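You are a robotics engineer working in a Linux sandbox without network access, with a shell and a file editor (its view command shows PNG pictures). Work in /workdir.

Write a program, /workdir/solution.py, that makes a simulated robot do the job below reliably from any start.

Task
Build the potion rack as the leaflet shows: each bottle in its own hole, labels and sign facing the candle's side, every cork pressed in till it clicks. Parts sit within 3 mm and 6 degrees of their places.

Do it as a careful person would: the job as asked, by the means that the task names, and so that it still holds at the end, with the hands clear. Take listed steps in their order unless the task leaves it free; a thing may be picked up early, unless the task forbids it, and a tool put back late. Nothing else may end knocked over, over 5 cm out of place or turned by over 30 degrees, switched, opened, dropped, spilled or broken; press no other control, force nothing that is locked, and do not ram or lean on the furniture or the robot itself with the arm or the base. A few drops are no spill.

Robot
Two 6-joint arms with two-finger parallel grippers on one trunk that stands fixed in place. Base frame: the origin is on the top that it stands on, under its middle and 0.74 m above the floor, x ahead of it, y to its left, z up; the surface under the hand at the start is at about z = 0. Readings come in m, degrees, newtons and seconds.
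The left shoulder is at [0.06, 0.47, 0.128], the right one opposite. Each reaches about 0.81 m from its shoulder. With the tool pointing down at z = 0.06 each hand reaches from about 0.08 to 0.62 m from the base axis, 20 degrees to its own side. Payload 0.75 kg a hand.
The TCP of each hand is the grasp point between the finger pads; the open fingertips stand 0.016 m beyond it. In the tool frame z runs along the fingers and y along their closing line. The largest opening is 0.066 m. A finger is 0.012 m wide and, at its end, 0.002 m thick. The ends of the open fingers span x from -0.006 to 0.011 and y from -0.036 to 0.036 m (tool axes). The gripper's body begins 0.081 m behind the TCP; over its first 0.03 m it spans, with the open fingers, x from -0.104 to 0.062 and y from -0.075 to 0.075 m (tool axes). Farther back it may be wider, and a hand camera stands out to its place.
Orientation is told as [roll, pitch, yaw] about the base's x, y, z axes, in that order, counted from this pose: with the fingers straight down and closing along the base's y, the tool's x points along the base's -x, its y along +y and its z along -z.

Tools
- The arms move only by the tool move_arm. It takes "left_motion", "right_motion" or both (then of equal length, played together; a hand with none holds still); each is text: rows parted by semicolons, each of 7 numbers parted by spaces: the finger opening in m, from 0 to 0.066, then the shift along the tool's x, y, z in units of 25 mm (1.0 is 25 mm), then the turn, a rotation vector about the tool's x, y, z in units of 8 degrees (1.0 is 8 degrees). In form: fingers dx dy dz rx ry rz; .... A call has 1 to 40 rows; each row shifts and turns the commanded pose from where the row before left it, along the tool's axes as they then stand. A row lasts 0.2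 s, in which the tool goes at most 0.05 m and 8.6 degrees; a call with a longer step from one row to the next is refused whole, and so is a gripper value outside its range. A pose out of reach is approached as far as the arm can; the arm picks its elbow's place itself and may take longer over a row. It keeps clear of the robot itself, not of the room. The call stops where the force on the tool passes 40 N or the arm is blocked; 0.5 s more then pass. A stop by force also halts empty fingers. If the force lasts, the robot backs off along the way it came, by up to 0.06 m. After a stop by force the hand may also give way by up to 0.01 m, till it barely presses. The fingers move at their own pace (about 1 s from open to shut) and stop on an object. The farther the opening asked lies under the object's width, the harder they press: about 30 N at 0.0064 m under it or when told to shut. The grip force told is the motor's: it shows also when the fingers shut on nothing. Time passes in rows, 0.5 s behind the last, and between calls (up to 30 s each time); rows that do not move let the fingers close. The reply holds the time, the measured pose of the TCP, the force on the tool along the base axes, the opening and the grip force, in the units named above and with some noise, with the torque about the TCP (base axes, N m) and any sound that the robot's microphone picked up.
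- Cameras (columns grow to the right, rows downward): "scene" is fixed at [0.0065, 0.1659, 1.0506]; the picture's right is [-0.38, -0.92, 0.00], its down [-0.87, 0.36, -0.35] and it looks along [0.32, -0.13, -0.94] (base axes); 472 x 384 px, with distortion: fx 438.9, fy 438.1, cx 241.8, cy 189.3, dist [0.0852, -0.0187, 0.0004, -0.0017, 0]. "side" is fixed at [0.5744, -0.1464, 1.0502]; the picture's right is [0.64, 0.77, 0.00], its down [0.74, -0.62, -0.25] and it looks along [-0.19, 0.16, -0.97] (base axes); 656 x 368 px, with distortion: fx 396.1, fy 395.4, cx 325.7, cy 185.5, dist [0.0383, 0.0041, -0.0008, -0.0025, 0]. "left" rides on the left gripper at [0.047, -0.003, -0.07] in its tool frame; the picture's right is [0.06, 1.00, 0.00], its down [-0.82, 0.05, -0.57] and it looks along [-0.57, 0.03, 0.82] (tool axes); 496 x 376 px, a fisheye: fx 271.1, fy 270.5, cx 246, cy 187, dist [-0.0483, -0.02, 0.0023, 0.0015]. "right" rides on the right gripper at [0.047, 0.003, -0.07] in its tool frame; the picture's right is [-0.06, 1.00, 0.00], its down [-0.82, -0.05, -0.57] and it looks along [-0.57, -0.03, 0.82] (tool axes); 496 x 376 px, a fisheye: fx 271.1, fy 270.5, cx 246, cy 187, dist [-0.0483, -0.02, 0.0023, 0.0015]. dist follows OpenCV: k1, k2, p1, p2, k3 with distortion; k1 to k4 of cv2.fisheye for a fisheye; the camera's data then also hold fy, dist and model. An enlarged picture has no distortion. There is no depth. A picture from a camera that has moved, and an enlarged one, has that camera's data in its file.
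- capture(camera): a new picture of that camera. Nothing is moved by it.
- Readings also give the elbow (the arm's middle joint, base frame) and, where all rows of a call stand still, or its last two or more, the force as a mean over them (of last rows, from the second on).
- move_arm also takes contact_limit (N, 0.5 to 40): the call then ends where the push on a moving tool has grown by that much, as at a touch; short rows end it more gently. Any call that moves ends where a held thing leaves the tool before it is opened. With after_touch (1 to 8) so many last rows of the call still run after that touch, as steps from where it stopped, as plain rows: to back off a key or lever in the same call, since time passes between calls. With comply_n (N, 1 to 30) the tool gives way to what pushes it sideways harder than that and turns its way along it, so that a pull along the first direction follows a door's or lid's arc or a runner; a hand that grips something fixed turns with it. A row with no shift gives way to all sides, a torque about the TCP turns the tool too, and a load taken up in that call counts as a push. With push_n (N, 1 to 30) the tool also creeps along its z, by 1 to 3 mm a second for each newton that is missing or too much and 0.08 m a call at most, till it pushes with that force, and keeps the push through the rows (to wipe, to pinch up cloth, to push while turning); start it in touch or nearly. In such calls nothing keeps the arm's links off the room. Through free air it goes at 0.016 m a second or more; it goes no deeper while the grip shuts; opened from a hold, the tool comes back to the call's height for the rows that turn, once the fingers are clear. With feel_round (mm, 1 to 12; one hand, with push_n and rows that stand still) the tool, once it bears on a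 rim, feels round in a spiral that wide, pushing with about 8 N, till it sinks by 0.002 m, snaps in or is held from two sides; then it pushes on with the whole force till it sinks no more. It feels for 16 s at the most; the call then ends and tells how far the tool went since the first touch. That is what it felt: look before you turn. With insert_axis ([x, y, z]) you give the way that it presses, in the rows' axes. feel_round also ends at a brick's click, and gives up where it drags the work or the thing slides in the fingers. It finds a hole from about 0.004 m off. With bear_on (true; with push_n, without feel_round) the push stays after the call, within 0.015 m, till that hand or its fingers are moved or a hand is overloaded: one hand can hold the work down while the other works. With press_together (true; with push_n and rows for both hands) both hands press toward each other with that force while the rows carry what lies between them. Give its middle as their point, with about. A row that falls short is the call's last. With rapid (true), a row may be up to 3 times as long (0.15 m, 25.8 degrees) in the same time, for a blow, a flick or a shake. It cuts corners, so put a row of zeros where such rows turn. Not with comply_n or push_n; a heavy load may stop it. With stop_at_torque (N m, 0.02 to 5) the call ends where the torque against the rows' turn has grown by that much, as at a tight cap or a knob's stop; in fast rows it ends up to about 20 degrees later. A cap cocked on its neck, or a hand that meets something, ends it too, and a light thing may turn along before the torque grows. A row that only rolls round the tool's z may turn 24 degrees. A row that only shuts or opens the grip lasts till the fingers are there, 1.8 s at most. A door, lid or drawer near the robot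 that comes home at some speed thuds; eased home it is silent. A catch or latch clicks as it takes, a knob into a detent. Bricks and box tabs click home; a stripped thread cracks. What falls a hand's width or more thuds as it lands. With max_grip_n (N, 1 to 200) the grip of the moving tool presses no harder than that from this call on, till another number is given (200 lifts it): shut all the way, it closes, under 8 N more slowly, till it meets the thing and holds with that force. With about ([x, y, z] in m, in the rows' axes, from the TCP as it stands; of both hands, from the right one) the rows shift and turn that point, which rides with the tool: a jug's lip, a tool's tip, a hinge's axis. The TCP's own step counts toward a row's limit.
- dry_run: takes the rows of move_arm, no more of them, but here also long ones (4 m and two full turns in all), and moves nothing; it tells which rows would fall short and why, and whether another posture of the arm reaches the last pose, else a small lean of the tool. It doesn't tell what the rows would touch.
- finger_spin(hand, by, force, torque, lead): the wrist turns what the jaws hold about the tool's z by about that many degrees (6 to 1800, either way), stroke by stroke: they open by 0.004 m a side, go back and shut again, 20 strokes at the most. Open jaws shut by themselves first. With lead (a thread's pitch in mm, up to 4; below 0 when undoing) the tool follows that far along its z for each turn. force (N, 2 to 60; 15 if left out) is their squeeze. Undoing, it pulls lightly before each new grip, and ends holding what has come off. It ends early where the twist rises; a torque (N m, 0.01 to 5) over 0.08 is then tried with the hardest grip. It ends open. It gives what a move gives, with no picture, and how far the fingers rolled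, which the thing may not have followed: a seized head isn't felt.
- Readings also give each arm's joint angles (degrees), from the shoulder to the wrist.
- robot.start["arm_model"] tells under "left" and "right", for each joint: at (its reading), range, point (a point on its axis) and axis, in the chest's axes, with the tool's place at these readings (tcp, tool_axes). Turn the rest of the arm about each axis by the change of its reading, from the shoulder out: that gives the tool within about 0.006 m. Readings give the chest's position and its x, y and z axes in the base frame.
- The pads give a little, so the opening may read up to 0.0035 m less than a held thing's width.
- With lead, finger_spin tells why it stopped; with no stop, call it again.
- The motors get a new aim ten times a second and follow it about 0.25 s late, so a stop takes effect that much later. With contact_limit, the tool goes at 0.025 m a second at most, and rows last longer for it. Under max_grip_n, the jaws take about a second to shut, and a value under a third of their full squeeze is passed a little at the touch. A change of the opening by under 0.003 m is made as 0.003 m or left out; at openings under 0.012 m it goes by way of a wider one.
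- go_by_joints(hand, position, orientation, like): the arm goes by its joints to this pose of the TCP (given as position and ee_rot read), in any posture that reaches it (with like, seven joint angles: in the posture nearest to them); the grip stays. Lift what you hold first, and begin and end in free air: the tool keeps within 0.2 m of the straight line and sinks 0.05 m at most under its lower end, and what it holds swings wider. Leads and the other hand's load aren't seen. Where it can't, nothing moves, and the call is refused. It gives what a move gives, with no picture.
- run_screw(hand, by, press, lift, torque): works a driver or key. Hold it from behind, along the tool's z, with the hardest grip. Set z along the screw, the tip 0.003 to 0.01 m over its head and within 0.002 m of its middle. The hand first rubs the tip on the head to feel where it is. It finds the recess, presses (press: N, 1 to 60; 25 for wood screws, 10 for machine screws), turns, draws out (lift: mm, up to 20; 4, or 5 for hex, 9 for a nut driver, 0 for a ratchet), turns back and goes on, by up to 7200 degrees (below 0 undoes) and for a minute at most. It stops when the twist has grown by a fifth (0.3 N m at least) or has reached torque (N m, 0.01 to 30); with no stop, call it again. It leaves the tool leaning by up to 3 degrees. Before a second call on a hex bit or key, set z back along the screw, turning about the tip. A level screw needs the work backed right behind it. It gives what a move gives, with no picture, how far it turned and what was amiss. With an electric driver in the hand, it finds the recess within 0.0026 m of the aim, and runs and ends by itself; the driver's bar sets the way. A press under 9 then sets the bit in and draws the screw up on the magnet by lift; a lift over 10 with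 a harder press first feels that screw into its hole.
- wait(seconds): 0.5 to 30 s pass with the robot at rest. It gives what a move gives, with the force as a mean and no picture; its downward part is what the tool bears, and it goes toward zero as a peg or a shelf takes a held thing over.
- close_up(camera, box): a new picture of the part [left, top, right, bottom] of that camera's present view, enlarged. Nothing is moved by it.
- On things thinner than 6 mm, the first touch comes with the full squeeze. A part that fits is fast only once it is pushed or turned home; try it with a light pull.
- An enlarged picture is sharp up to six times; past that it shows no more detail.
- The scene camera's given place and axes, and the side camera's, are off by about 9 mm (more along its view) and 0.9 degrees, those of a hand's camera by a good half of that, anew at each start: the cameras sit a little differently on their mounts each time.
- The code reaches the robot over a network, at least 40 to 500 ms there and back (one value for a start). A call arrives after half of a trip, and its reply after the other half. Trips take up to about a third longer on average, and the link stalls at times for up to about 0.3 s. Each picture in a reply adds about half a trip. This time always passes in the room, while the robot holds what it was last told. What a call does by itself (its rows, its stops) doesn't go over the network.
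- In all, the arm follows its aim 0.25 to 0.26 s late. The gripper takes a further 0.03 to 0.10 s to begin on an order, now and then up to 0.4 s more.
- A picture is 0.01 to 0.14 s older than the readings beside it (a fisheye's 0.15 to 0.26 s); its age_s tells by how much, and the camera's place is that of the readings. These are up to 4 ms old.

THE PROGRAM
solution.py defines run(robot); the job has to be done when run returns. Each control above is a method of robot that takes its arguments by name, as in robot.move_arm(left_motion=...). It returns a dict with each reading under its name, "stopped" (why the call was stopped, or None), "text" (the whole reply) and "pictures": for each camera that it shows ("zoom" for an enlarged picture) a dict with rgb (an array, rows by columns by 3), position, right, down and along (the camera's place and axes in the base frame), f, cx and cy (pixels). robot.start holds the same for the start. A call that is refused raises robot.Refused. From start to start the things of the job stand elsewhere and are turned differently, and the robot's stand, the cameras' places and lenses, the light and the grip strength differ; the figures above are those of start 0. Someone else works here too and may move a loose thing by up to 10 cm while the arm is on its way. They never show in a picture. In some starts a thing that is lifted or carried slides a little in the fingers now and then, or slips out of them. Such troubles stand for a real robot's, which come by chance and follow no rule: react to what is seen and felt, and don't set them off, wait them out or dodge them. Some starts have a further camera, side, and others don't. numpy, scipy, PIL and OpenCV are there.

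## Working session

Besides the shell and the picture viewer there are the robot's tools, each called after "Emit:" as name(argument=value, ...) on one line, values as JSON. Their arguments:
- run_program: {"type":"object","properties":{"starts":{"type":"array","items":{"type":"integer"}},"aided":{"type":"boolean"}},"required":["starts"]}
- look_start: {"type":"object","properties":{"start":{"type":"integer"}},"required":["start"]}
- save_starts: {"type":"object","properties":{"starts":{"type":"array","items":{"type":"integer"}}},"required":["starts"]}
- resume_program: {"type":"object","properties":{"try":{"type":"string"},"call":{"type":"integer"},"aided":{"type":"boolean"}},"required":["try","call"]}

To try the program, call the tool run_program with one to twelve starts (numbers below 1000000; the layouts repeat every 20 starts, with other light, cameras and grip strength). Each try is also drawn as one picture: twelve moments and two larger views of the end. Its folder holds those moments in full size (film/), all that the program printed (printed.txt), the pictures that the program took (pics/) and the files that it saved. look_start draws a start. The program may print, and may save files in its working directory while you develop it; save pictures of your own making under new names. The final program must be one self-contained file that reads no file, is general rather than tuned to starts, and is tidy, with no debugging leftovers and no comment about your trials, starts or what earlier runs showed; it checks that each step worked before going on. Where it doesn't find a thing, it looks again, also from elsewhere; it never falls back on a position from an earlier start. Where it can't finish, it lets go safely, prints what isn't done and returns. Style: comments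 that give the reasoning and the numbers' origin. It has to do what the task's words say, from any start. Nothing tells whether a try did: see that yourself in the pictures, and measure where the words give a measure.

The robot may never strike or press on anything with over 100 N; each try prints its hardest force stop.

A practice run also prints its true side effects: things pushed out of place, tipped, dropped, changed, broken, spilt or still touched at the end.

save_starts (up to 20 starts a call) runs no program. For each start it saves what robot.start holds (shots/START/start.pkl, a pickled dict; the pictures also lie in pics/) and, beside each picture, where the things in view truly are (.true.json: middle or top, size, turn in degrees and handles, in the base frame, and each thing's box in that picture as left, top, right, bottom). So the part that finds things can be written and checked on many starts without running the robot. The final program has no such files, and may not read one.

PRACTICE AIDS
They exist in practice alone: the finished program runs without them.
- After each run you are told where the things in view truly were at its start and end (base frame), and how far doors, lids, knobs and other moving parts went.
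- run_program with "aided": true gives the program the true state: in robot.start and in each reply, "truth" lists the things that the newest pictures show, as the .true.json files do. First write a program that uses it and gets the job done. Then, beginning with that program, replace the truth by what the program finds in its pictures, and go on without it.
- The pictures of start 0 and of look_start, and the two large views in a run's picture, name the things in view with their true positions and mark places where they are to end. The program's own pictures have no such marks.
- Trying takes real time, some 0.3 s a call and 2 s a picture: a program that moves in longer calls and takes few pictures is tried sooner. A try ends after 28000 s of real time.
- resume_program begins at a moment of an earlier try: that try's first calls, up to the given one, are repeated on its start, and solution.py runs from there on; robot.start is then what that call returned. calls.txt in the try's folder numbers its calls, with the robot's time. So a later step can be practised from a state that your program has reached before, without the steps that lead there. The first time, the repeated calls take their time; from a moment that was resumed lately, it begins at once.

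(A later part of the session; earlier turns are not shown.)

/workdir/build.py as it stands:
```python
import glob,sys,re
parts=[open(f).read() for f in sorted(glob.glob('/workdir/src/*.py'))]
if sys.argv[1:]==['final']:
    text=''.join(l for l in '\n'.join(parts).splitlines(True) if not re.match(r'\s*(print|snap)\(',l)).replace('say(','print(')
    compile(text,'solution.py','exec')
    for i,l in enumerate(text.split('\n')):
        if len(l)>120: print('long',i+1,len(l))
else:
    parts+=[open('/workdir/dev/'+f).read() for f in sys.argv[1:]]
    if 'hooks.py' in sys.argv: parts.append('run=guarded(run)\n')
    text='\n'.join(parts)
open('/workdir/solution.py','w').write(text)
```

```bash
cd /workdir && cp -r src src_091 && python3 build.py final && python3 dev/unused.py; wc solution.py; sed -n 1,420p solution.py
```

```text
unused ['__init__', '__len__']
undefined {'Rotation', 'ConvexHull', 'failure'}
  2283  15362 115872 solution.py
"""Builds the potion rack in the leaflet's order: ends, shelf, bottles, corks, sign, candle.

The parts have about a millimetre of play, while the arms' readings are off by several. So all is measured with the
hand cameras, by fitting the parts' known shapes to the edges in enlarged pictures:
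 1. Each arm looks at the kit from a dozen postures and learns the errors of its own readings.
 2. The loose parts are sought all over the table, and the bottles' labels are read.
 3. For each part a hand and a grasp are chosen that suit both where it is and where it goes; if there is none, it is
    set down on the board and taken anew.
 4. The part is measured before it is taken, in the fingers, and against the rack. It is lowered with a light touch,
    and measured once more after the fingers have let go. A cork counts as home when its click is heard.
A step that fails is tried anew from what the cameras show then.
"""
import collections
import contextlib
import copy
import functools
import itertools
import math

import cv2
import numpy as np
from scipy.spatial import ConvexHull
from scipy.spatial.transform import Rotation

MM = 0.001
EX, EY, EZ = np.eye(3)
DOWN = np.diag([-1.0, 1.0, -1.0])       # the tool's axes at roll = pitch = yaw = 0


# ------------------------------------------------------------------ poses (4 x 4 matrices)

def rot(axes, *degrees):
    """Turns about the named axes, each as the turns before have left it."""
    R = np.eye(3)
    for axis, angle in zip(axes, degrees):
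        c, s = math.cos(math.radians(angle)), math.sin(math.radians(angle))
        R = R @ (((1, 0, 0), (0, c, -s), (0, s, c)) if axis == "x" else
                 ((c, 0, s), (0, 1, 0), (-s, 0, c)) if axis == "y" else ((c, -s, 0), (s, c, 0), (0, 0, 1)))
    return R


def turn(vector):
    return cv2.Rodrigues(np.array(vector, float))[0]


def rotvec(R):
    return Rotation.from_matrix(R).as_rotvec()


def unit(v):
    return v / np.maximum(np.linalg.norm(v, axis=-1, keepdims=True), 1e-12)


def pose(R=np.eye(3), p=(0, 0, 0)):
    T = np.eye(4)
    T[:3, :3], T[:3, 3] = R, p
    return T


def shift(x=0.0, y=0.0, z=0.0):
    return pose(p=(x, y, z))


def inv(T):
    return pose(T[:3, :3].T, -T[:3, :3].T @ T[:3, 3])


def apply(T, points):
    return np.asarray(points, float) @ T[:3, :3].T + T[:3, 3]


def nudge(T, d):
    """T turned by d[:3] about its own origin and shifted by d[3:], both in the outer frame's axes."""
    return pose(turn(d[:3]) @ T[:3, :3], T[:3, 3] + d[3:])


def gap(A, B):
    """The d with nudge(B, d) == A."""
    return np.r_[rotvec(A[:3, :3] @ B[:3, :3].T), A[:3, 3] - B[:3, 3]]


def blend(A, B, t):
    return nudge(A, gap(B, A) * t)


def skew(v):
    return np.array([[0, -v[2], v[1]], [v[2], 0, -v[0]], [-v[1], v[0], 0]])


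def spread(degrees, mm):
    """A pose covariance from standard deviations: one or three for the turn, one or three for the shift."""
    return np.diag(np.r_[np.radians(degrees) * np.ones(3), np.multiply(mm, MM) * np.ones(3)] ** 2)


def about(cov, pivot, T):
    """A covariance given at the origin and in the axes of the pose pivot, as that of a thing at T fixed to it."""
    A = np.eye(6)
    A[3:, :3] = -skew(T[:3, 3] - pivot[:3, 3])
    A = A @ np.kron(np.eye(2), pivot[:3, :3])
    return A @ cov @ A.T


def tilt_of(T):
    """Degrees between a pose's z and the vertical."""
    return np.degrees(np.arccos(np.clip(T[2, 2], -1, 1)))


def raised(T, height):
    return shift(z=height) @ T


def degrees_between(A, B):
    return np.degrees(np.linalg.norm(gap(A, B)[:3]))


def distance_between(A, B):
    return np.linalg.norm(A[:3, 3] - B[:3, 3])


def line(A, B, step, degrees):
    """Poses from just after A up to B, no farther apart than that."""
    count = max(1, math.ceil(max(distance_between(A, B) / step, degrees_between(A, B) / degrees)))
    return [blend(A, B, (i + 1) / count) for i in range(count)]


# ------------------------------------------------------------------ shapes

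TONES = (None, "red", "green", "blue", "purple", "orange", "slate", "black")


class Shape:
    """A part as the cameras see it: its edges, each with the normals of its two faces, and convex solids that
    hide what lies behind them. It is built in mm and kept in m."""

    def __init__(self, tone=None):
        self.tone = tone                # the colour expected just inside the edges that are added next
        self.rows, self.solids, self.corners = [], [], []

    def edge(self, a, b, n1, n2, smooth=False):
        """Long edges are kept in pieces, so that those outside a picture can be left out."""
        stops = np.linspace(a, b, 2 + int(np.linalg.norm(np.subtract(b, a)) / 47)) * MM
        self.rows += [np.r_[p, q, n1, n2, smooth, TONES.index(self.tone)] for p, q in zip(stops, stops[1:])]

    def add(self, other, T=np.eye(4)):
        """Take in a finished shape at a pose."""
        E, R = other.edges, T[:3, :3].T
        self.rows += list(np.c_[apply(T, E[:, :3]), apply(T, E[:, 3:6]), E[:, 6:9] @ R, E[:, 9:12] @ R, E[:, 12:]])
        self.solids += [planes @ inv(T) for planes in other.solids]
        self.corners += [apply(T, points) for points in other.corners]
        return self

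    def solid(self, points):
        points = np.array(points, float) * MM
        self.solids.append(np.unique(ConvexHull(points).equations.round(6), axis=0))
        self.corners.append(points)
        return self

    def pebble(self, points):
        """A convex solid with rounded edges, so that only its silhouette shows."""
        hull = ConvexHull(points)
        for corners, neighbours, plane in zip(hull.simplices, hull.neighbors, hull.equations):
            for k, other in enumerate(hull.equations[neighbours]):
                if tuple(other.round(6)) > tuple(plane.round(6)):
                    self.edge(*hull.points[np.delete(corners, k)], plane[:3], other[:3], smooth=True)
        return self.solid(points)

    def loft(self, low, high, smooth=False, rims=(True, True)):
        """The wall between two outlines that run anticlockwise seen from the high side (clockwise for a hole)."""
        low, high = np.array(low, float), np.array(high, float)
        low2, high2 = np.roll(low, -1, 0), np.roll(high, -1, 0)
        normals = unit(np.cross(low2 - low + high2 - high, high - low + high2 - low2))
        axis = unit(np.cross(low, low2).sum(0) + np.cross(high, high2).sum(0))
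        axis *= np.sign(axis @ (high - low).mean(0))
        for i, n in enumerate(normals):
            self.edge(low[i], high[i], normals[i - 1], n, smooth)
            if rims[0]:
                self.edge(low[i], low2[i], n, -axis)
            if rims[1]:
                self.edge(high[i], high2[i], n, axis)
        return self

    def plate(self, outline, z0, z1, axes=np.eye(3), solid=True, **options):
        """An outline drawn out from z0 to z1; the rows of axes are the directions of its x, y and z."""
        low, high = (np.c_[outline, np.full(len(outline), z)] @ axes for z in (z0, z1))
        if solid:
            self.solid(np.r_[low, high])
        return self.loft(low, high, **options)

    def face(self, outline, z):
        """The outline of an upward face, whatever lies beyond it."""
        for a, b in zip(outline, np.roll(outline, -1, 0)):
            outward = unit(np.array([b[1] - a[1], a[0] - b[0], 0]))
            self.edge(np.r_[a, z], np.r_[b, z], EZ, unit(0.05 * outward - EZ))
        return self

    def lathe(self, r0, z0, r1, z1, **options):
        low, high = np.c_[circle(r0), np.full(32, z0)], np.c_[circle(r1), np.full(32, z1)]
        return self.solid(np.r_[low[::2], high[::2]]).loft(low, high, smooth=True, **options)

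    def done(self):
        self.edges = np.array(self.rows).reshape(-1, 14)
        self.points = np.concatenate(self.corners)
        self.middle = (self.points.min(0) + self.points.max(0)) / 2
        self.radius = np.linalg.norm(self.points - self.middle, axis=1).max()
        return self

    def hides(self, eye, points, margin):
        """Which of the points lie behind a solid grown by margin; eye and points are in the shape's frame."""
        hidden = np.zeros(len(points), bool)
        for planes in self.solids:
            outside = planes[:, :3] @ eye + planes[:, 3] - margin
            rate = (points - eye) @ planes[:, :3].T
            at = -outside / np.where(np.abs(rate) < 1e-12, 1e-12, rate)
            enter = np.where(rate < 0, at, 0).max(1)
            hidden |= enter < np.where(rate >= 0, at, 1).min(1).clip(max=1)
        return hidden

    def distance(self, points):
        """How far each point lies outside the shape (a little less than that off its corners)."""
        return np.min([(points @ planes[:, :3].T + planes[:, 3]).max(1) for planes in self.solids], axis=0)


def circle(r, x=0.0, y=0.0):
    a = np.arange(32) * np.pi / 16
    return np.c_[x + r * np.cos(a), y + r * np.sin(a)]


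def rect(half_x, half_y, x=0.0, y=0.0):
    return np.array([(-1, -1), (1, -1), (1, 1), (-1, 1)]) * (half_x, half_y) + (x, y)


def mirrored(half):
    """An anticlockwise outline from its right half, given from the bottom up."""
    half = np.array(half, float)
    return np.r_[half, half[::-1] * (-1, 1)]



# ------------------------------------------------------------------ the kit (mm, measured in enlarged pictures)
# Every part's frame is that of its place in the finished rack: z up, x away from the candle's side, the origin in
# the middle of the underside. The plinth's and the board's origins lie in their top faces.

def block(half_x, half_y, z0, z1, x=0.0, y=0.0):
    return np.concatenate([np.c_[rect(half_x, half_y, x, y), [z] * 4] for z in (z0, z1)])


def plinth_shape():
    s = Shape("slate").solid(block(42, 118, -13, 0))
    for outline in (rect(42, 118), rect(18.2, 3.2, 12, 97)[::-1], rect(18.2, 3.2, 12, -97)[::-1],
                    circle(8.3, -29, -62)[::-1]):
        s.face(outline, 0)
    return s.done()


def shelf_shape():
    s = Shape("orange").plate(rect(27, 108), 0, 4, solid=False)
    holes = [(3.4, -97)] + [(15.5, y) for y in (-69, -23, 23, 69)] + [(3.4, 97)]
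    for half, y in holes:
        s.plate(rect(15.5, half, 0, y)[::-1], 0, 4, solid=False)
    sides = [-108] + [y + k * half for half, y in holes for k in (-1, 1)] + [108]
    for a, b in zip(sides[::2], sides[1::2]):
        s.solid(block(16, (b - a) / 2, 0, 4, 0, (a + b) / 2))
    for x in (-21.25, 21.25):
        s.solid(block(5.75, 108, 0, 4, x))
    return s.done()


def upright_plate(tone, half, pieces, thickness, axes):
    """A flat part on edge, from the right half of its outline and the stretches of that which span convex pieces."""
    s, half = Shape(tone), np.array(half, float)
    s.plate(mirrored(half), -thickness / 2, thickness / 2, axes, solid=False)
    for piece in pieces:
        outline = mirrored(half[piece])
        s.solid(np.concatenate([np.c_[outline, [k * thickness / 2] * len(outline)] @ axes for k in (-1, 1)]))
    return s.done()


def end_shape():
    half = [(16.3, 0), (18, 1.7), (18, 9), (27, 9), (27, 27), (15.3, 27), (10.4, 117), (6.4, 123), (2.4, 118),
            (2.4, 107)]
    return upright_plate("black", half, ([0, 1, 2], [3, 4], [5, 6, 7]), 6, np.array([EX, EZ, -EY]))


def sign_shape():
    half = [(91.7, 0), (93.5, 2.5), (93.5, 6), (100.5, 6), (100.5, 2.5), (102.3, 0), (108, 0), (108, 24), (41, 38)]
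    return upright_plate("purple", half, ([0, 2], [2, 6, 7, 8]), 4, np.array([EY, EZ, EX]))


def bottle_shape():
    body = np.r_[block(14.9, 13.7, 1.2, 52.4), block(13.7, 14.9, 1.2, 52.4), block(13.7, 13.7, 0, 53.6)]
    s = Shape().pebble(body)
    s.lathe(11.3, 53.6, 8.8, 57, rims=(False, False)).lathe(8.8, 57, 8.8, 63.4, rims=(False, False))    # the neck
    return s.lathe(10, 63.4, 10, 66).face(circle(6.1)[::-1], 66).done()


def cork_shape():
    return Shape().lathe(6.2, 0.4, 6.2, 8.1, rims=(True, False)).lathe(9.45, 8.1, 9.45, 18.6).done()


def candle_shape():
    flame = np.concatenate([np.c_[circle(r)[::2], [z] * 16] for r, z in ((0.8, 43.3), (3.3, 49.3), (0.4, 60))])
    return Shape().lathe(8, 0.2, 8, 43.3).pebble(flame).done()


def board_shape():
    return Shape().solid(block(165, 330, -8, 0)).face(rect(165, 330), 0).done()


# A finger's sections as (z, x from, x to, y from, y to) in the tool frame, y counted from half the opening.
FINGER = ((-81, -22, 22, 3, 24), (-48, -29, 29, 5, 24), (-20, -15.25, 14.8, 3.6, 18), (16, -2.2, 7.8, 0, 1.7))


def finger_sections(opening):
    return [[np.c_[rect((x1 - x0) / 2, (y1 - y0) / 2, (x0 + x1) / 2, side * (y0 + y1 + opening / MM) / 2), [z] * 4]
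             for z, x0, x1, y0, y1 in FINGER] for side in (1, -1)]


def fingers_shape(opening):
    s = Shape("black").solid(block(30, 75, -102, -81))         # the rail
    for base, root, middle, tip in finger_sections(opening):
        s.solid(np.r_[base, root, middle]).solid(np.r_[middle, tip]).loft(middle, tip, rims=(False, True))
    return s.done()


PLINTH, SHELF, END, SIGN, BOARD = plinth_shape(), shelf_shape(), end_shape(), sign_shape(), board_shape()
BOTTLE, CORK, CANDLE = bottle_shape(), cork_shape(), candle_shape()
COLOURS = ("green", "purple", "red", "blue")
BOARD_TOP, PLINTH_TOP = 8 * MM, 21 * MM
BOARD_RGB = np.array([150.0, 100.0, 60.0])
# Where the kit is laid out on its board, from the middle of the plinth's top.
BOARD_AT, SHELF_AT, SIGN_AT = shift(0.02, 0, -0.013), shift(-0.098, 0, -0.005), shift(0.135, 0, -0.013)
END_AT = {side: shift(0.125, 0.29 * side, -0.013) for side in (1, -1)}


# ------------------------------------------------------------------ fitting shapes to pictures

OPPONENT = np.array([[1 / 3, 1 / 3, 1 / 3], [1, -1, 0], [0.5, 0.5, -1]], np.float32)


def ramp(x, zero, one):
    return np.clip((x - zero) / (one - zero), 0, 1)


def tone_map(rgb, name):
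    """Colours are told by u = log(red / green) and v = log(blue / green), which shading leaves alone. With the
    board balanced to BOARD_RGB, wood of any shade lies near u + 0.3 v = 0.2, v < -0.25."""
    log = np.log(rgb + 4)
    u, v, light = log[..., 0] - log[..., 1], log[..., 2] - log[..., 1], rgb.mean(-1)
    return {
        "red": lambda: ramp(u + 0.5 * v, 0.36, 0.52) * ramp(v, 0.1, -0.05) * ramp(u, 0.55, 0.7),
        "green": lambda: ramp(u + 0.3 * v, 0.0, -0.14) * ramp(v, -0.2, -0.35),
        "blue": lambda: ramp(v - u, -0.2, 0.0) * ramp(u, 0.2, 0.1) * ramp(light, 25, 35),
        "purple": lambda: ramp(v + 0.5 * u, 0.16, 0.32) * ramp(v, -0.15, -0.03) * ramp(u, 0.25, 0.35),
        "orange": lambda: ramp(u + 0.3 * v, 0.29, 0.38) * ramp(v, -0.4, -0.55) * ramp(u + 0.5 * v, 0.6, 0.45),
        "flame": lambda: ramp(v, -0.8, -1.0) * ramp(u, 0.8, 0.65) * ramp(u, 0.25, 0.35) * ramp(light, 35, 50),
        "tan": lambda: ramp(np.abs(u + 0.3 * v - 0.17), 0.2, 0.13) * ramp(v, -0.28, -0.38),
        "slate": lambda: ramp(v, -0.3, -0.15) * ramp(light, 18, 32) * ramp(np.abs(u - 0.28), 0.25, 0.15),
        "black": lambda: ramp(rgb[..., 0], 90, 55),
    }[name]().astype(np.float32)


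def unclipped(rgb):
    """Restore red that a bright camera has clipped. All that is so bright here is wood or orange plastic, and for
    both u is about -0.9 v - 0.13."""
    red, green, blue = np.moveaxis(np.float32(rgb), -1, 0)
    lost = np.maximum(0.88 * green * ((green + 4) / (blue + 4)) ** 0.9 - red, 0).clip(max=red)
    return np.stack([red + ramp(red, 230, 248) * lost, green, blue], -1)


class View:
    """An enlarged (so undistorted) picture, and the pose of its camera in the frame that the fits are made in."""

    def __init__(self, picture, T, white=(1, 1, 1), scale=1.0):
        self.picture, self.white, self.scale = picture, white, scale
        rgb = cv2.resize(unclipped(picture["rgb"]), None, fx=scale, fy=scale, interpolation=cv2.INTER_AREA)
        self.f, self.centre = picture["f"] * scale, np.array([picture["cx"], picture["cy"]]) * scale - 0.5
        self.rgb = rgb / np.float32(white)
        self.size = np.array(self.rgb.shape[1::-1])
        self.colour = cv2.GaussianBlur(self.rgb, (0, 0), 0.6) @ OPPONENT.T
        self.T, self.tones = T, {}

    def reduced(self, scale):
        return self if scale == 1 else View(self.picture, self.T, self.white, self.scale * scale)

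    def widened(self):
        """The same camera with a picture three times as wide, for geometry only."""
        wide = copy.copy(self)
        wide.size, wide.centre = 3 * self.size, self.centre + self.size
        return wide

    def project(self, points):
        local = apply(inv(self.T), points)
        return local[..., :2] / np.maximum(local[..., 2:], 1e-3) * self.f + self.centre

    def depth(self, point):
        return (point - self.T[:3, 3]) @ self.T[:3, 2]

    def ray(self, pixel):
        pixel = np.asarray(pixel, float)
        return np.concatenate([(pixel - self.centre) / self.f, np.ones(pixel.shape[:-1] + (1,))], -1) @ self.T[:3, :3].T

    def at_height(self, pixel, z):
        ray = self.ray(pixel)
        return self.T[:3, 3] + ray * (z - self.T[2, 3]) / ray[..., 2:]

    def inside(self, pixels, border=0):
        return np.all((pixels >= border) & (pixels <= self.size - 1 - border), axis=-1)

    def tone(self, name):
        """How well each pixel has that colour, from 0 to 1."""
        if name not in self.tones:
            self.tones[name] = tone_map(cv2.GaussianBlur(self.rgb, (0, 0), 1.0), name)
        return self.tones[name]


def sample(image, pixels):
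    pixels = np.asarray(pixels, np.float32)
    flat = pixels.reshape(len(pixels), -1, 2)
    values = cv2.remap(image, flat[..., 0], flat[..., 1], cv2.INTER_LINEAR, borderMode=cv2.BORDER_REPLICATE)
    return values.reshape(pixels.shape[:-1] + image.shape[2:])
```

```bash
cd /workdir && sed -n 420,900p solution.py
```

```text
    return values.reshape(pixels.shape[:-1] + image.shape[2:])


def unseen(view, points, others, margin=1.5 * MM):
    """Which points lie behind one of the others, a list of (shape, pose)."""
    hidden = np.zeros(len(points), bool)
    eye, rays = view.T[:3, 3], unit(points - view.T[:3, 3])
    for shape, T in others:
        to_middle = apply(T, shape.middle) - eye
        near = np.linalg.norm(np.cross(rays, to_middle), axis=1) < shape.radius + 2 * margin
        if near.any():
            hidden[near] |= shape.hides(apply(inv(T), eye), apply(inv(T), points[near]), margin)
    return hidden


class Outline:
    """Points along those edges of a shape that a view shows."""

    def __init__(self, view, shape, T, others=(), count=260):
        E = shape.edges
        eye = apply(inv(T), view.T[:3, 3])
        # A face that is seen almost edge on only mirrors what lies behind it.
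        front1, front2 = (np.sum(unit(eye - E[:, :3]) * E[:, k:k + 3], 1) > 0.04 for k in (6, 9))
        a, b = view.project(apply(T, E[:, :3])), view.project(apply(T, E[:, 3:6]))
        ahead = np.minimum(view.depth(apply(T, E[:, :3])), view.depth(apply(T, E[:, 3:6]))) > 0.01
        framed = np.all((np.maximum(a, b) > 0) & (np.minimum(a, b) < view.size), axis=1)
        shown = ahead & framed & ((front1 != front2) | (front1 & (E[:, 12] == 0)))
        length = np.where(shown, np.linalg.norm(b - a, axis=1), 0)
        ends = np.cumsum(length)
        pitch = np.clip(ends[-1] / count, 3.0, 9.0)
        along = np.arange(2.0, ends[-1], pitch)
        i = np.searchsorted(ends, along)
        t = 1 - (ends[i] - along) / length[i]
        local = E[i, :3] + t[:, None] * (E[i, 3:6] - E[i, :3])
        lifted = local + 0.3 * MM * unit(E[i, 6:9] + E[i, 9:12])
        pixels = view.project(apply(T, local))
        keep = view.inside(pixels, 3) & ~shape.hides(eye, lifted, -0.05 * MM)
        keep[keep] = ~unseen(view, apply(T, lifted[keep]), others)
        # No edge shows against a background of the same colour.
        alike = [other for other in others if shape.tone and other[0].tone == shape.tone]
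        keep[keep] = ~unseen(view, apply(T, eye + 9 * (local[keep] - eye)), alike)
        i, self.local, self.pixels = i[keep], local[keep], pixels[keep]
        normal = unit(b - a)[i][:, ::-1] * (1, -1)
        outward = view.project(apply(T, lifted[keep])) - self.pixels
        self.normal = normal * np.where(np.sum(normal * outward, 1) < 0, -1, 1)[:, None]
        self.rim = (front1 != front2)[i]                       # on the silhouette, as against a crease
        self.brink = np.sum(E[i, 6:9] * E[i, 9:12], 1) < -0.99  # of a face, with its own shaded wall perhaps beyond
        self.length = pitch * np.sum(view.depth(apply(T, self.local[self.rim]))) / view.f
        self.tones = E[i, 13].astype(int)
        self.view, self.shape, self.index, self.t = view, shape, i, t[keep]

    def __len__(self):
        return len(self.local)

    def slopes(self, T):
        """How far each point moves along its normal, in pixels, for a nudge of the pose."""
        points = apply(T, self.local)
        local = apply(inv(self.view.T), points)
        z = local[:, 2:]
        across = np.c_[self.normal, -np.sum(self.normal * local[:, :2], 1, keepdims=True) / z] * self.view.f / z
        across = across @ self.view.T[:3, :3].T
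        return np.c_[np.cross(points - T[:3, 3], across), across]

    def evidence(self, reach):
        """For each point and each whole-pixel offset along its normal, how much it looks like that edge (0 to 1),
        and the offset refined to a part of a pixel. Averaging along the edge mutes stripes and dots."""
        steps = np.arange(-reach - 2, reach + 3)
        line = self.pixels[:, None] + steps[:, None] * self.normal[:, None]
        tangent = self.normal[:, None, ::-1] * (1, -1)
        profile = sum(sample(self.view.colour, line + k * tangent) for k in (-2.5, -1.2, 0, 1.2, 2.5)) / 5
        step = np.linalg.norm(profile[:, 2:] - profile[:, :-2], axis=2)
        before, peak, after = step[:, :-2], step[:, 1:-1], step[:, 2:]
        contrast = peak / (profile[:, 2:-2, 0] + 25)
        score = contrast ** 2 / (contrast ** 2 + 0.06 ** 2) * (peak >= before) * (peak > after)
        darker = ramp(profile[:, 4:, 0] / (profile[:, :-4, 0] + 1), 0.8, 0.6)
        for tone in set(self.tones) - {0}:
            own = self.tones == tone
            inner, outer = (sample(self.view.tone(TONES[tone]), line[own, 2:-2] + k * self.normal[own, None])
                            for k in (-2.5, 2.5))
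            ends = np.maximum(1 - 0.85 * outer, darker[own] * self.brink[own, None])
            if TONES[tone] == "black":          # shade looks black too, but less so
                ends = 0.4 + 0.6 * ramp((profile[own, 4:, 0] + 3) / (profile[own, :-4, 0] + 3), 1.05, 1.3)
                ends *= 1 - 0.35 * outer
            score[own] *= np.where(self.rim[own, None], inner * ends, 0.5 * np.minimum(inner, outer))
        fine = 0.5 * (after - before) / np.maximum(2 * peak - before - after, 1e-6)
        return score * self.view.inside(line[:, 2:-2], 1), steps[2:-2] + fine.clip(-0.5, 0.5)

    def slide(self, reach):
        """The shift in the picture, within reach pixels, at which the edges are best met, and how well."""
        score = self.evidence(int(reach * 1.42) + 2)[0].astype(np.float32)
        score = cv2.GaussianBlur(cv2.dilate(score, np.ones((1, 3))), (7, 1), 1.2)
        grid = np.arange(-reach, reach + 1, 1 + reach // 30)
        shifts = np.stack(np.meshgrid(grid, grid), -1).reshape(-1, 2)
        columns = np.rint(self.normal @ shifts.T).astype(int) + score.shape[1] // 2
        total = np.take_along_axis(score, columns, 1).mean(0) * (1 - 0.1 * np.sum(shifts ** 2, 1) / reach ** 2)
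        return shifts[total.argmax()], total.max()


class Fit:
    """A shape's pose from the edges in some views. info is what the pictures alone tell about it (an inverse
    covariance), support the share of the silhouette that was found where the pose puts it, and score the same
    weighed by how clearly and how closely."""

    def __init__(self, shape, guess, cov, views, others=(), start=None, widest=5.0):
        self.T, self.info, self.pull = (guess if start is None else start), np.zeros((6, 6)), np.zeros(6)
        self.support, self.score, self.count, self.cov, self.shape = 0.0, 0.0, 0, cov, shape
        prior = np.linalg.inv(cov)
        for width in np.geomspace(widest, 1, 1 + round(2.5 * math.log(widest))):
            self.outlines = [o for o in (Outline(v, shape, self.T, others) for v in views) if len(o) >= 8]
            if not self.outlines:
                self.support = self.score = 0.0
                return
            J, offset, weight = (np.concatenate(x) for x in zip(*(self.match(o, width) for o in self.outlines)))
            off, d = gap(self.T, guess), np.zeros(6)
            for _ in range(4):
                # Neighbouring points err together, so each counts as if it were good to 1.5 pixels only.
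                w = weight / (1 + ((offset - J @ d) / (0.6 * width)) ** 2) / 1.5 ** 2
                self.info = J.T @ (J * w[:, None])
                d = np.linalg.solve(self.info + prior, J.T @ (w * offset) - prior @ off)
            self.T, left = nudge(self.T, d), offset - J @ d
            self.pull, self.cov = J.T @ (w * left), np.linalg.inv(self.info + prior)
            rim = np.concatenate([o.rim for o in self.outlines])
            self.found = (weight > 0.2) & (np.abs(left) < 1.5)
            self.count, self.support = int(self.found.sum()), self.found[rim].sum() / max(rim.sum(), 12)
            self.score = np.sum((np.sqrt(weight) * np.exp(-left ** 2 / 3))[rim]) / max(rim.sum(), 12)

    def length_found(self):
        return self.support * sum(outline.length for outline in self.outlines)

    def match(self, outline, width):
        score, offset = outline.evidence(int(2.5 * width) + 1)
        best = np.argmax(score * np.exp(-0.5 * (offset / (1.5 * width)) ** 2), 1)
        rows = np.arange(len(best))
        return outline.slopes(self.T), offset[rows, best], score[rows, best]


def locate(shape, guess, cov, views, others=(), starts=None, keep=3):
    """Fit a shape whose pose is known only roughly: first slide each starting pose over the first picture and
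    along the line of sight, as far as cov allows, then refine the most promising ones."""
    view, slid = views[0], []
    for T in starts or [guess]:
        outline = Outline(view, shape, T, others, 160)
        if len(outline) < 8:
            continue
        J, middle = outline.slopes(T), apply(T, outline.local.mean(0))
        reach = int(np.clip(2.5 * np.sqrt(np.percentile(np.sum(J[:, 3:] @ cov[3:, 3:] * J[:, 3:], 1), 80)), 6, 110))
        ray = unit(middle - view.T[:3, 3])
        deep = 2 * math.sqrt(ray @ cov[3:, 3:] @ ray)
        steps = min(3, int(deep * np.percentile(np.abs(J[:, 3:] @ ray), 80) / 4))      # of about 4 pixels
        for k in range(-steps, steps + 1):
            moved = shift(*ray * deep * k / (steps + 0.3)) @ T
            pixels, score = (Outline(view, shape, moved, others, 160) or outline).slide(reach)
            slid.append((score, shift(*view.T[:3, :2] @ pixels * view.depth(middle) / view.f) @ moved, T))
    slid.sort(key=lambda s: -s[0])
    best = None
    for start, T, widest in [(start, T, 4) for _, start, T in slid[:keep]] + [(guess, guess, 5), (guess, guess, 16)]:
        fit = Fit(shape, T, cov, views, others, start, widest)
        best = fit if best is None or fit.score > best.score else best
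        if best.support > 0.95:
            break
    return best


# ------------------------------------------------------------------ the arms

CHEST = np.array([0, 0, 0.128])
UPPER_ARM, FOREARM, HAND = 0.3059, 0.3, 0.1997      # link lengths out of robot.start["arm_model"]
LINK = np.array([[0, 0, 1.0], [0, 1, 0], [-1, 0, 0]])
# Joints as used here: bearing, upper arm's rise, elbow's bend, forearm's roll, wrist's bend, hand's roll. The
# limits are the left arm's. They keep some degrees inside the arm's own, off the trunk (which the arm meets at a
# bearing of -77), and off the straight elbow and wrist, where control is lost.
LOWEST = np.array([-74, 14, 24, -150, 14, -168])
HIGHEST = np.array([120, 150, 155, 150, 120, 168])
ELBOW_ROOM = 0.07       # an elbow 0.1 m outside its shoulder would touch the wall beside the table
# How far the readings may be off (degrees, mm): joint zeros, sag under the links' weight, the stand, the camera.
ERROR_SIZES = np.r_[[2.0] * 6, [1.0] * 7, 0.5, 0.5, 1.5, 10, 10, 4, [0.6] * 3, 5, 5, 7]
# By how many degrees each joint trails its command when it falls and when it rises; refined as the arm moves.
TRAIL = np.array([[-0.12, 0.1, -0.5, -0.15, -0.2, -0.2], [0.12, 1.8, 0.05, 0.15, 0.2, 0.2]])
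YIELD = np.array([0.2, 0.2, 0.2, 1.4, 1.4, 1.4])        # degrees by which each joint gives way to 1 N m
BEARING = 15            # an upward force (N) that the joints' friction, which reads as up to 6 N, doesn't explain


class Failure(Exception):
    """A step did not work; whoever catches this looks again and tries anew, or gives up."""


def must(stopped):
    if stopped:
        raise Failure(stopped)


def camera_pose(picture):
    return pose(np.array([picture["right"], picture["down"], picture["along"]]).T, picture["position"])


class Arm:
    """One arm. The robot is told poses as its motors read them; all other poses here are true ones, got from the
    readings by way of a model of their errors."""

    def __init__(self, robot, side):
        self.robot, self.side, self.sign = robot, side, 1 if side == "left" else -1
        self.shoulder = CHEST + robot.start["arm_model"][side]["point"][1]
        self.lens = robot.start["pictures"][side]
        self.errors, self.white = np.zeros(len(ERROR_SIZES)), np.ones(3)
        self.note(robot.start)
        self.aim, self.grip, self.trail = self.read, self.opening, TRAIL.copy()
        self.given_mount = inv(self.read) @ camera_pose(self.lens)
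        self.home = pose(DOWN, (0.28, 0.37 * self.sign, 0.24))
        self.held = self.grasp = self.hold = None       # the part in the fingers, how it was taken, its pose there
        self.witnessing = None          # while this camera watches the other hand: from this arm's frame to that one's
        self.regrip = False             # whether the part is to be set down and taken anew
        self.shunned = []               # poses at which a step has failed

    def note(self, reply):
        self.reply = reply
        self.read = pose(rot("zyx", *reply[self.side + "_ee_rot"][::-1]) @ DOWN, reply[self.side + "_position"])
        self.q = self.backward(self.read)
        self.opening, self.force = reply[self.side + "_opening"], np.array(reply[self.side + "_contact_force"])

    def forward(self, q):
        """The pose that the robot reads at these joint readings."""
        elbow = self.shoulder + UPPER_ARM * rot("zy", q[0], -q[1])[:, 0]
        wrist = elbow + FOREARM * rot("zy", q[0], q[2] - q[1])[:, 0]
        R = rot("zyxyx", q[0], q[2] - q[1], *q[3:]) @ LINK
        return pose(R, wrist + HAND * R[:, 2])

    def backward(self, T):
        """The joint readings for a pose, or for a stack of poses."""
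        (x, y, z), tool = (T[..., :3, 3] - HAND * T[..., :3, 2] - self.shoulder).T, T[..., :3, :3].T
        cosine = (x * x + y * y + z * z - UPPER_ARM ** 2 - FOREARM ** 2) / (2 * UPPER_ARM * FOREARM)
        bearing, bend = np.arctan2(y, x), np.arccos(np.clip(cosine, -1, 1))
        rise = np.arctan2(z, np.hypot(x, y)) + np.arctan2(FOREARM * np.sin(bend), UPPER_ARM + FOREARM * np.cos(bend))
        c, s = np.cos(bearing), np.sin(bearing)
        out, side = c * tool[:, 0] + s * tool[:, 1], c * tool[:, 1] - s * tool[:, 0]
        c, s = np.cos(bend - rise), np.sin(bend - rise)
        along, up = c * out - s * tool[:, 2], s * out + c * tool[:, 2]      # the tool's axes in the forearm's
        return np.degrees([bearing, rise, bend, np.arctan2(side[2], -up[2]), np.arccos(np.clip(along[2], -1, 1)),
                           np.arctan2(along[1], -along[0])]).T

    def strain(self, T, leeway=0.0):
        """A cost that grows as joints near their limits, and is infinite past them by that share of their margins."""
        q = self.backward(T) * (self.sign, 1, 1, 1, 1, 1)
        outward = UPPER_ARM * np.cos(np.radians(q[..., 1:2])) * np.sin(np.radians(q[..., :1]))
        spare = np.concatenate([np.minimum(q - LOWEST, HIGHEST - q) / (6, 20, 20, 20, 20, 20),
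                                (ELBOW_ROOM - outward) / 0.03], -1)
        cost = np.sum(ramp(spare, 1, 0) ** 2, -1) + 2 * ramp(q[..., 2], 70, 24) ** 2
        for other in self.shunned:
            near = ramp(np.linalg.norm(T[..., :3, 3] - other[:3, 3], axis=-1), 0.03, 0.01)
            cost = cost + 2 * near * ramp(np.linalg.norm(T[..., :3, :3] - other[:3, :3], axis=(-2, -1)), 0.7, 0.2)
        return np.where(spare.min(-1) > -leeway, cost, math.inf)

    @contextlib.contextmanager
    def trying(self, T):
        """If a step at this pose fails, other poses are preferred from then on."""
        try:
            yield
        except Failure:
            self.shunned.append(T)
            raise

    def model(self, q, errors=None):
        """The tool's true pose at these joint readings. Each joint sags by the levers of the weights beyond it."""
        e = self.errors if errors is None else errors
        along, across = (self.forward(q)[:3, 2] @ rot("z", q[0]))[:2]
        upper, fore = np.cos(np.radians([q[1], q[1] - q[2]]))
        sag = [0, e[6:9] @ (upper, fore, along), e[9:11] @ (fore, along), e[11] * across, e[12] * along, 0]
        R = turn(np.radians(e[13:16]))
        return pose(R, self.shoulder - R @ self.shoulder + e[16:19] * MM) @ self.forward(q + e[:6] + sag)

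    def mount(self, errors=None):
        e = self.errors if errors is None else errors
        return nudge(self.given_mount, np.r_[np.radians(e[19:22]), e[22:] * MM])

    def to_read(self, T):
        """What the robot reads when its tool truly is at T."""
        R = T
        for _ in range(3):
            R = T @ inv(self.model(self.backward(R))) @ R
        return R

    @property
    def T(self):
        return self.model(self.q)

    def rows(self, aims):
        """The robot's text for taking the commanded pose through these poses, a row each."""
        steps = [inv(A) @ B for A, B in zip([self.aim] + aims, aims)]
        rows = [(self.grip, *step[:3, 3] / 0.025, *np.degrees(rotvec(step[:3, :3])) / 8) for step in steps]
        return {self.side + "_motion": "; ".join(" ".join(f"{x:.5f}" for x in row) for row in rows)}

    def reaches(self, T):
        """Whether the robot will go to a true pose. It stays up to 3 cm off its own body, so near that it is asked."""
        if STANDS[0].distance(apply(T, HAND_CORNERS)).min() > 0.04:
            return True
        joints = np.linspace(self.backward(self.aim), self.joints_for(T @ shift(z=3 * MM)), 12)
        return "no clear posture" not in self.robot.dry_run(**self.rows([self.forward(q) for q in joints]))["text"]

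    def play(self, aims, grip=None):
        """Take the commanded pose through these, in rows of allowed length. Tells why the robot stopped, if it did."""
        self.grip = float(np.clip(self.grip if grip is None else grip, 0, 0.066))
        aims = [T for A, B in zip([self.aim] + aims, aims) for T in line(A, B, 0.045, 8)]
        for i in range(0, len(aims), 40):
            self.note(self.robot.move_arm(**self.rows(aims[i:i + 40])))
            self.aim = aims[i:i + 40][-1]
            if self.reply["stopped"]:
                self.aim = self.read
                return self.reply["stopped"]
            if "out of reach" in self.reply["text"] or "measured one" in self.reply["text"]:
                self.sync()
                return "out of reach"
        return None

    def sync(self):
        """Make the commanded pose a known one: this is the only call that takes an absolute pose."""
        angles = Rotation.from_matrix(self.read[:3, :3] @ DOWN).as_euler("xyz", degrees=True).tolist()
        self.aim = self.read
        self.note(self.robot.go_by_joints(hand=self.side, position=self.read[:3, 3].tolist(), orientation=angles))

    def drive(self, path, free=True):
        """Take the joints through these readings. Friction lets each trail its command, so the command leads by
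        that much, in the direction in which the joint is going."""
        last, lead, aims = self.q, self.backward(self.aim) - self.q, []
        run = np.zeros(6)
        for i, q in enumerate(path):
            ahead = path[min(i + 2, len(path) - 1)] - last
            lead = np.where(np.abs(ahead) < 0.06, lead, np.where(ahead > 0, self.trail[1], self.trail[0]))
            run = np.where(run * (q - last) < 0, 0, run) + q - last
            aims.append(self.forward(q + lead))
            last = q
        stopped = self.play(aims + aims[-1:])
        lag = self.backward(self.aim) - self.q
        if not stopped and free:
            self.trail += 0.3 * np.array([run < -1, run > 1]) * np.clip(lag - self.trail, -0.8, 0.8)
        return stopped

    def joints_for(self, T):
        return self.backward(self.to_read(T))

    def move(self, T, step=0.01, free=True):
        """Go straight to a true pose."""
        return self.drive([self.joints_for(P) for P in line(self.T, T, step, 5)], free)

    def follow(self, legs):
        """Go along lists of true poses, with a still row after each so that the corners aren't cut."""
        return self.drive([self.joints_for(T) for leg in legs for T in leg + leg[-1:] * (len(leg) > 1)])

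    def levers(self, point, q):
        """How far a point of the tool frame moves for a degree of each joint."""
        at = apply(self.model(q), point)
        return np.array([apply(self.model(q + d), point) - at for d in 0.1 * np.eye(6)]).T / 0.1

    def joint_steps(self, point, target):
        """By how much the three big joints must turn to bring a point of the tool frame to a target."""
        q = self.q.copy()
        for _ in range(2):
            J = self.levers(point, q)[:, :3]
            q[:3] += np.linalg.solve(J, target - apply(self.model(q), point))
        return (q - self.q)[:3], J

    def pressing(self):
        """How far the command lies beyond the tool, past what friction explains. Each mm is about a newton."""
        lag = self.backward(self.aim) - self.q
        return distance_between(self.forward(self.q + lag - lag.clip(*self.trail)), self.forward(self.q))

    def steer(self, point, target, within, height):
        """Bring a point of the tool frame to a target, within tolerances sideways and in height. Only the big
        joints are used, since those of the wrist stick and then jump by 2 mm."""
        for _ in range(16):
            error = target - apply(self.T, point)
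            if math.hypot(*error[:2]) < within and abs(error[2]) < height or self.pressing() > 0.008:
                return
            steps, J = self.joint_steps(point, target)
            if abs(steps[1]) * np.linalg.norm(J[:, 1]) < height:     # the shoulder has the most slack: spare it
                steps = np.insert(np.linalg.lstsq(J[:, ::2] * [[1], [1], [0.2]], error * (1, 1, 0.2))[0], 1, 0)
            steps = np.r_[steps * (np.abs(steps) * np.linalg.norm(J, axis=0) > 0.5 * within), 0, 0, 0]
            aim, way = self.backward(self.aim), np.sign(steps)
            slack = np.maximum(way * (self.q + np.where(way > 0, self.trail[1], self.trail[0]) - aim), 0)
            if self.play([self.forward(aim + 0.7 * steps + 0.5 * way * slack)]):
                return

    def push_joints(self, steps, rows=1, share=0.5):
        """Turn joints by small steps, and by a share of the slack if they aren't yet pulling that way."""
        aim, way = self.backward(self.aim), np.sign(steps)
        aim += share * way * np.maximum(way * (self.q + np.where(way > 0, self.trail[1], self.trail[0]) - aim), 0)
        return self.play([self.forward(aim + np.multiply(steps, (i + 1) / rows)) for i in range(rows)])

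    def bear_down(self, point, spot, newtons):
        """Press down harder by so many newtons with a point of the tool, and keep it over a spot. Each joint is asked
        for just its share of a vertical force, since a command straight down would also drag sideways."""
        steps = -YIELD * np.degrees(self.levers(point, self.q)[2]) * newtons
        steps[:3] += 0.6 * self.joint_steps(point, np.r_[spot[:2], apply(self.T, point)[2]])[0]
        return self.push_joints(steps * (np.abs(steps) > 0.015), 2)

    def line_up(self, point, target, within, above):
        """Bring a point of the tool frame onto the arc along which the shoulder alone will lower it to a target, and
        about so far above that."""
        for _ in range(24):
            steps, J = self.joint_steps(point, target)
            lever = np.linalg.norm(J, axis=0)
            steps[1] += above / lever[1]
            off = np.abs(steps) * np.linalg.norm(np.cross(J.T, J[:, 1] / lever[1]), axis=1) > within
            off[1] = steps[1] * lever[1] < -1.5 * MM or steps[1] * lever[1] > 0.7 * above
            if not off.any() or self.force[2] > BEARING:
                return
            must(self.push_joints(np.r_[0.7 * steps * off, 0, 0, 0]))

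    def fingers(self, opening):
        self.play([self.aim] * 3, opening)

    def grips(self, width):
        """Whether something that wide is between the shut fingers; the pads give by 1 to 2 mm."""
        return abs(self.opening - width + 1.2 * MM) < min(3 * MM, 0.45 * width)

    def box_for(self, low, high):
        """The box in the fisheye picture whose corners, once undistorted, span from low to high (as tangents)."""
        lens = self.lens
        K = np.array([[lens["f"], 0, lens["cx"]], [0, lens["fy"], lens["cy"]], [0, 0, 1.0]])
        asked, size, dist = np.array([low, high]), np.array(lens["rgb"].shape[1::-1]), np.array(lens["dist"], float)
        for _ in range(6):
            box = cv2.fisheye.distortPoints(asked[None], K, dist)[0].clip([[0, 0], [30, 30]], [size - 30, size])
            got = cv2.fisheye.undistortPoints(np.array([list(itertools.product(*box.T))]), K, dist)[0]
            asked += 0.5 * np.clip([low - got.min(0), high - got.max(0)], -0.3, 0.3)
        return np.r_[box[0], np.maximum(box[1], box[0] + 30)]

    def look(self, points=None, margin=0.0):
        """An enlarged picture of these points with a margin (m) round them, or of all that lies before the fingers."""
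        self.note(self.robot.wait(seconds=0.5))         # the joints creep, so the readings must be fresh
        box = np.array([75, 0, 420, 200])
        if points is not None:
            local = apply(inv(self.T @ self.mount()), np.reshape(points, (-1, 3)))
            depth = np.maximum(local[:, 2:], 0.03)
            low, high = (((local[:, :2] + k * margin) / depth).clip((-1.3, -0.85), (1.3, 0.85)) for k in (-1, 1))
            box = self.box_for(low.min(0), high.max(0))
        picture = self.robot.close_up(camera=self.side, box=[int(x) for x in box])["pictures"]["zoom"]
        # The picture's axes are told more finely than the tool's, but its place has another bias than the tool's.
        self.q = self.backward(pose((camera_pose(picture) @ inv(self.given_mount))[:3, :3], self.read[:3, 3]))
        # The shapes are good to 0.2 mm, which is to stay within a pixel.
        scale = 1.0 if points is None else min(1.0, 5000 * np.median(depth) / picture["f"])
        view = View(picture, self.T @ self.mount(), self.white, scale)
        view.side, view.q, view.opening, view.mount = self.side, self.q, self.opening, self.mount()
        return view

    def eye_on(self, point, R, distance, off=12):
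        """The tool pose, turned as R, at which the camera has a point so many degrees off the tool's direction."""
        return pose(R, point - R @ (rot("y", -off)[:, 2] * distance + self.mount()[:3, 3]))


# ------------------------------------------------------------------ finding the readings' errors

def fingers_in(view):
    """The fingers as they hide things in this view."""
    return fingers_shape(view.opening), view.T @ inv(view.mount)


class Calibration:
    """Fits both arms' error models, and the kit's x, y and yaw, to sightings of the fingers and of the kit."""

    def __init__(self, arms, rough):
        self.arms, self.rough, self.sightings = arms, rough, []
        self.sizes = np.r_[ERROR_SIZES, ERROR_SIZES, 25, 25, 4]
        self.x, self.cov = np.zeros(len(self.sizes)), np.diag(self.sizes ** 2)

    def plinth(self, x):
        return nudge(self.rough, np.r_[0, 0, math.radians(x[-1]), x[-3:-1] * MM, 0])

    def own(self, arm):
        return np.arange(len(ERROR_SIZES)) + len(ERROR_SIZES) * self.arms.index(arm)

    def expected(self, arm, q, x):
        """The kit's pose in the camera's frame or, with no joint readings given, that of the fingers."""
        errors = x[self.own(arm)]
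        return inv(arm.mount(errors)) @ (np.eye(4) if q is None else inv(arm.model(q, errors)) @ self.plinth(x))

    def slopes(self, arm, q, eye):
        """How the thing seems to move, in front of a camera at eye, when each unknown grows by one."""
        J, now = np.zeros((6, len(self.x))), eye @ self.expected(arm, q, self.x)
        for i in [*self.own(arm), -3, -2, -1]:
            J[:, i] = gap(eye @ self.expected(arm, q, self.x + 0.01 * np.eye(len(self.x))[i]), now) / 0.01
        return J

    def sight(self, arm, view, shape, q, others=(), start=None, least=0.7):
```

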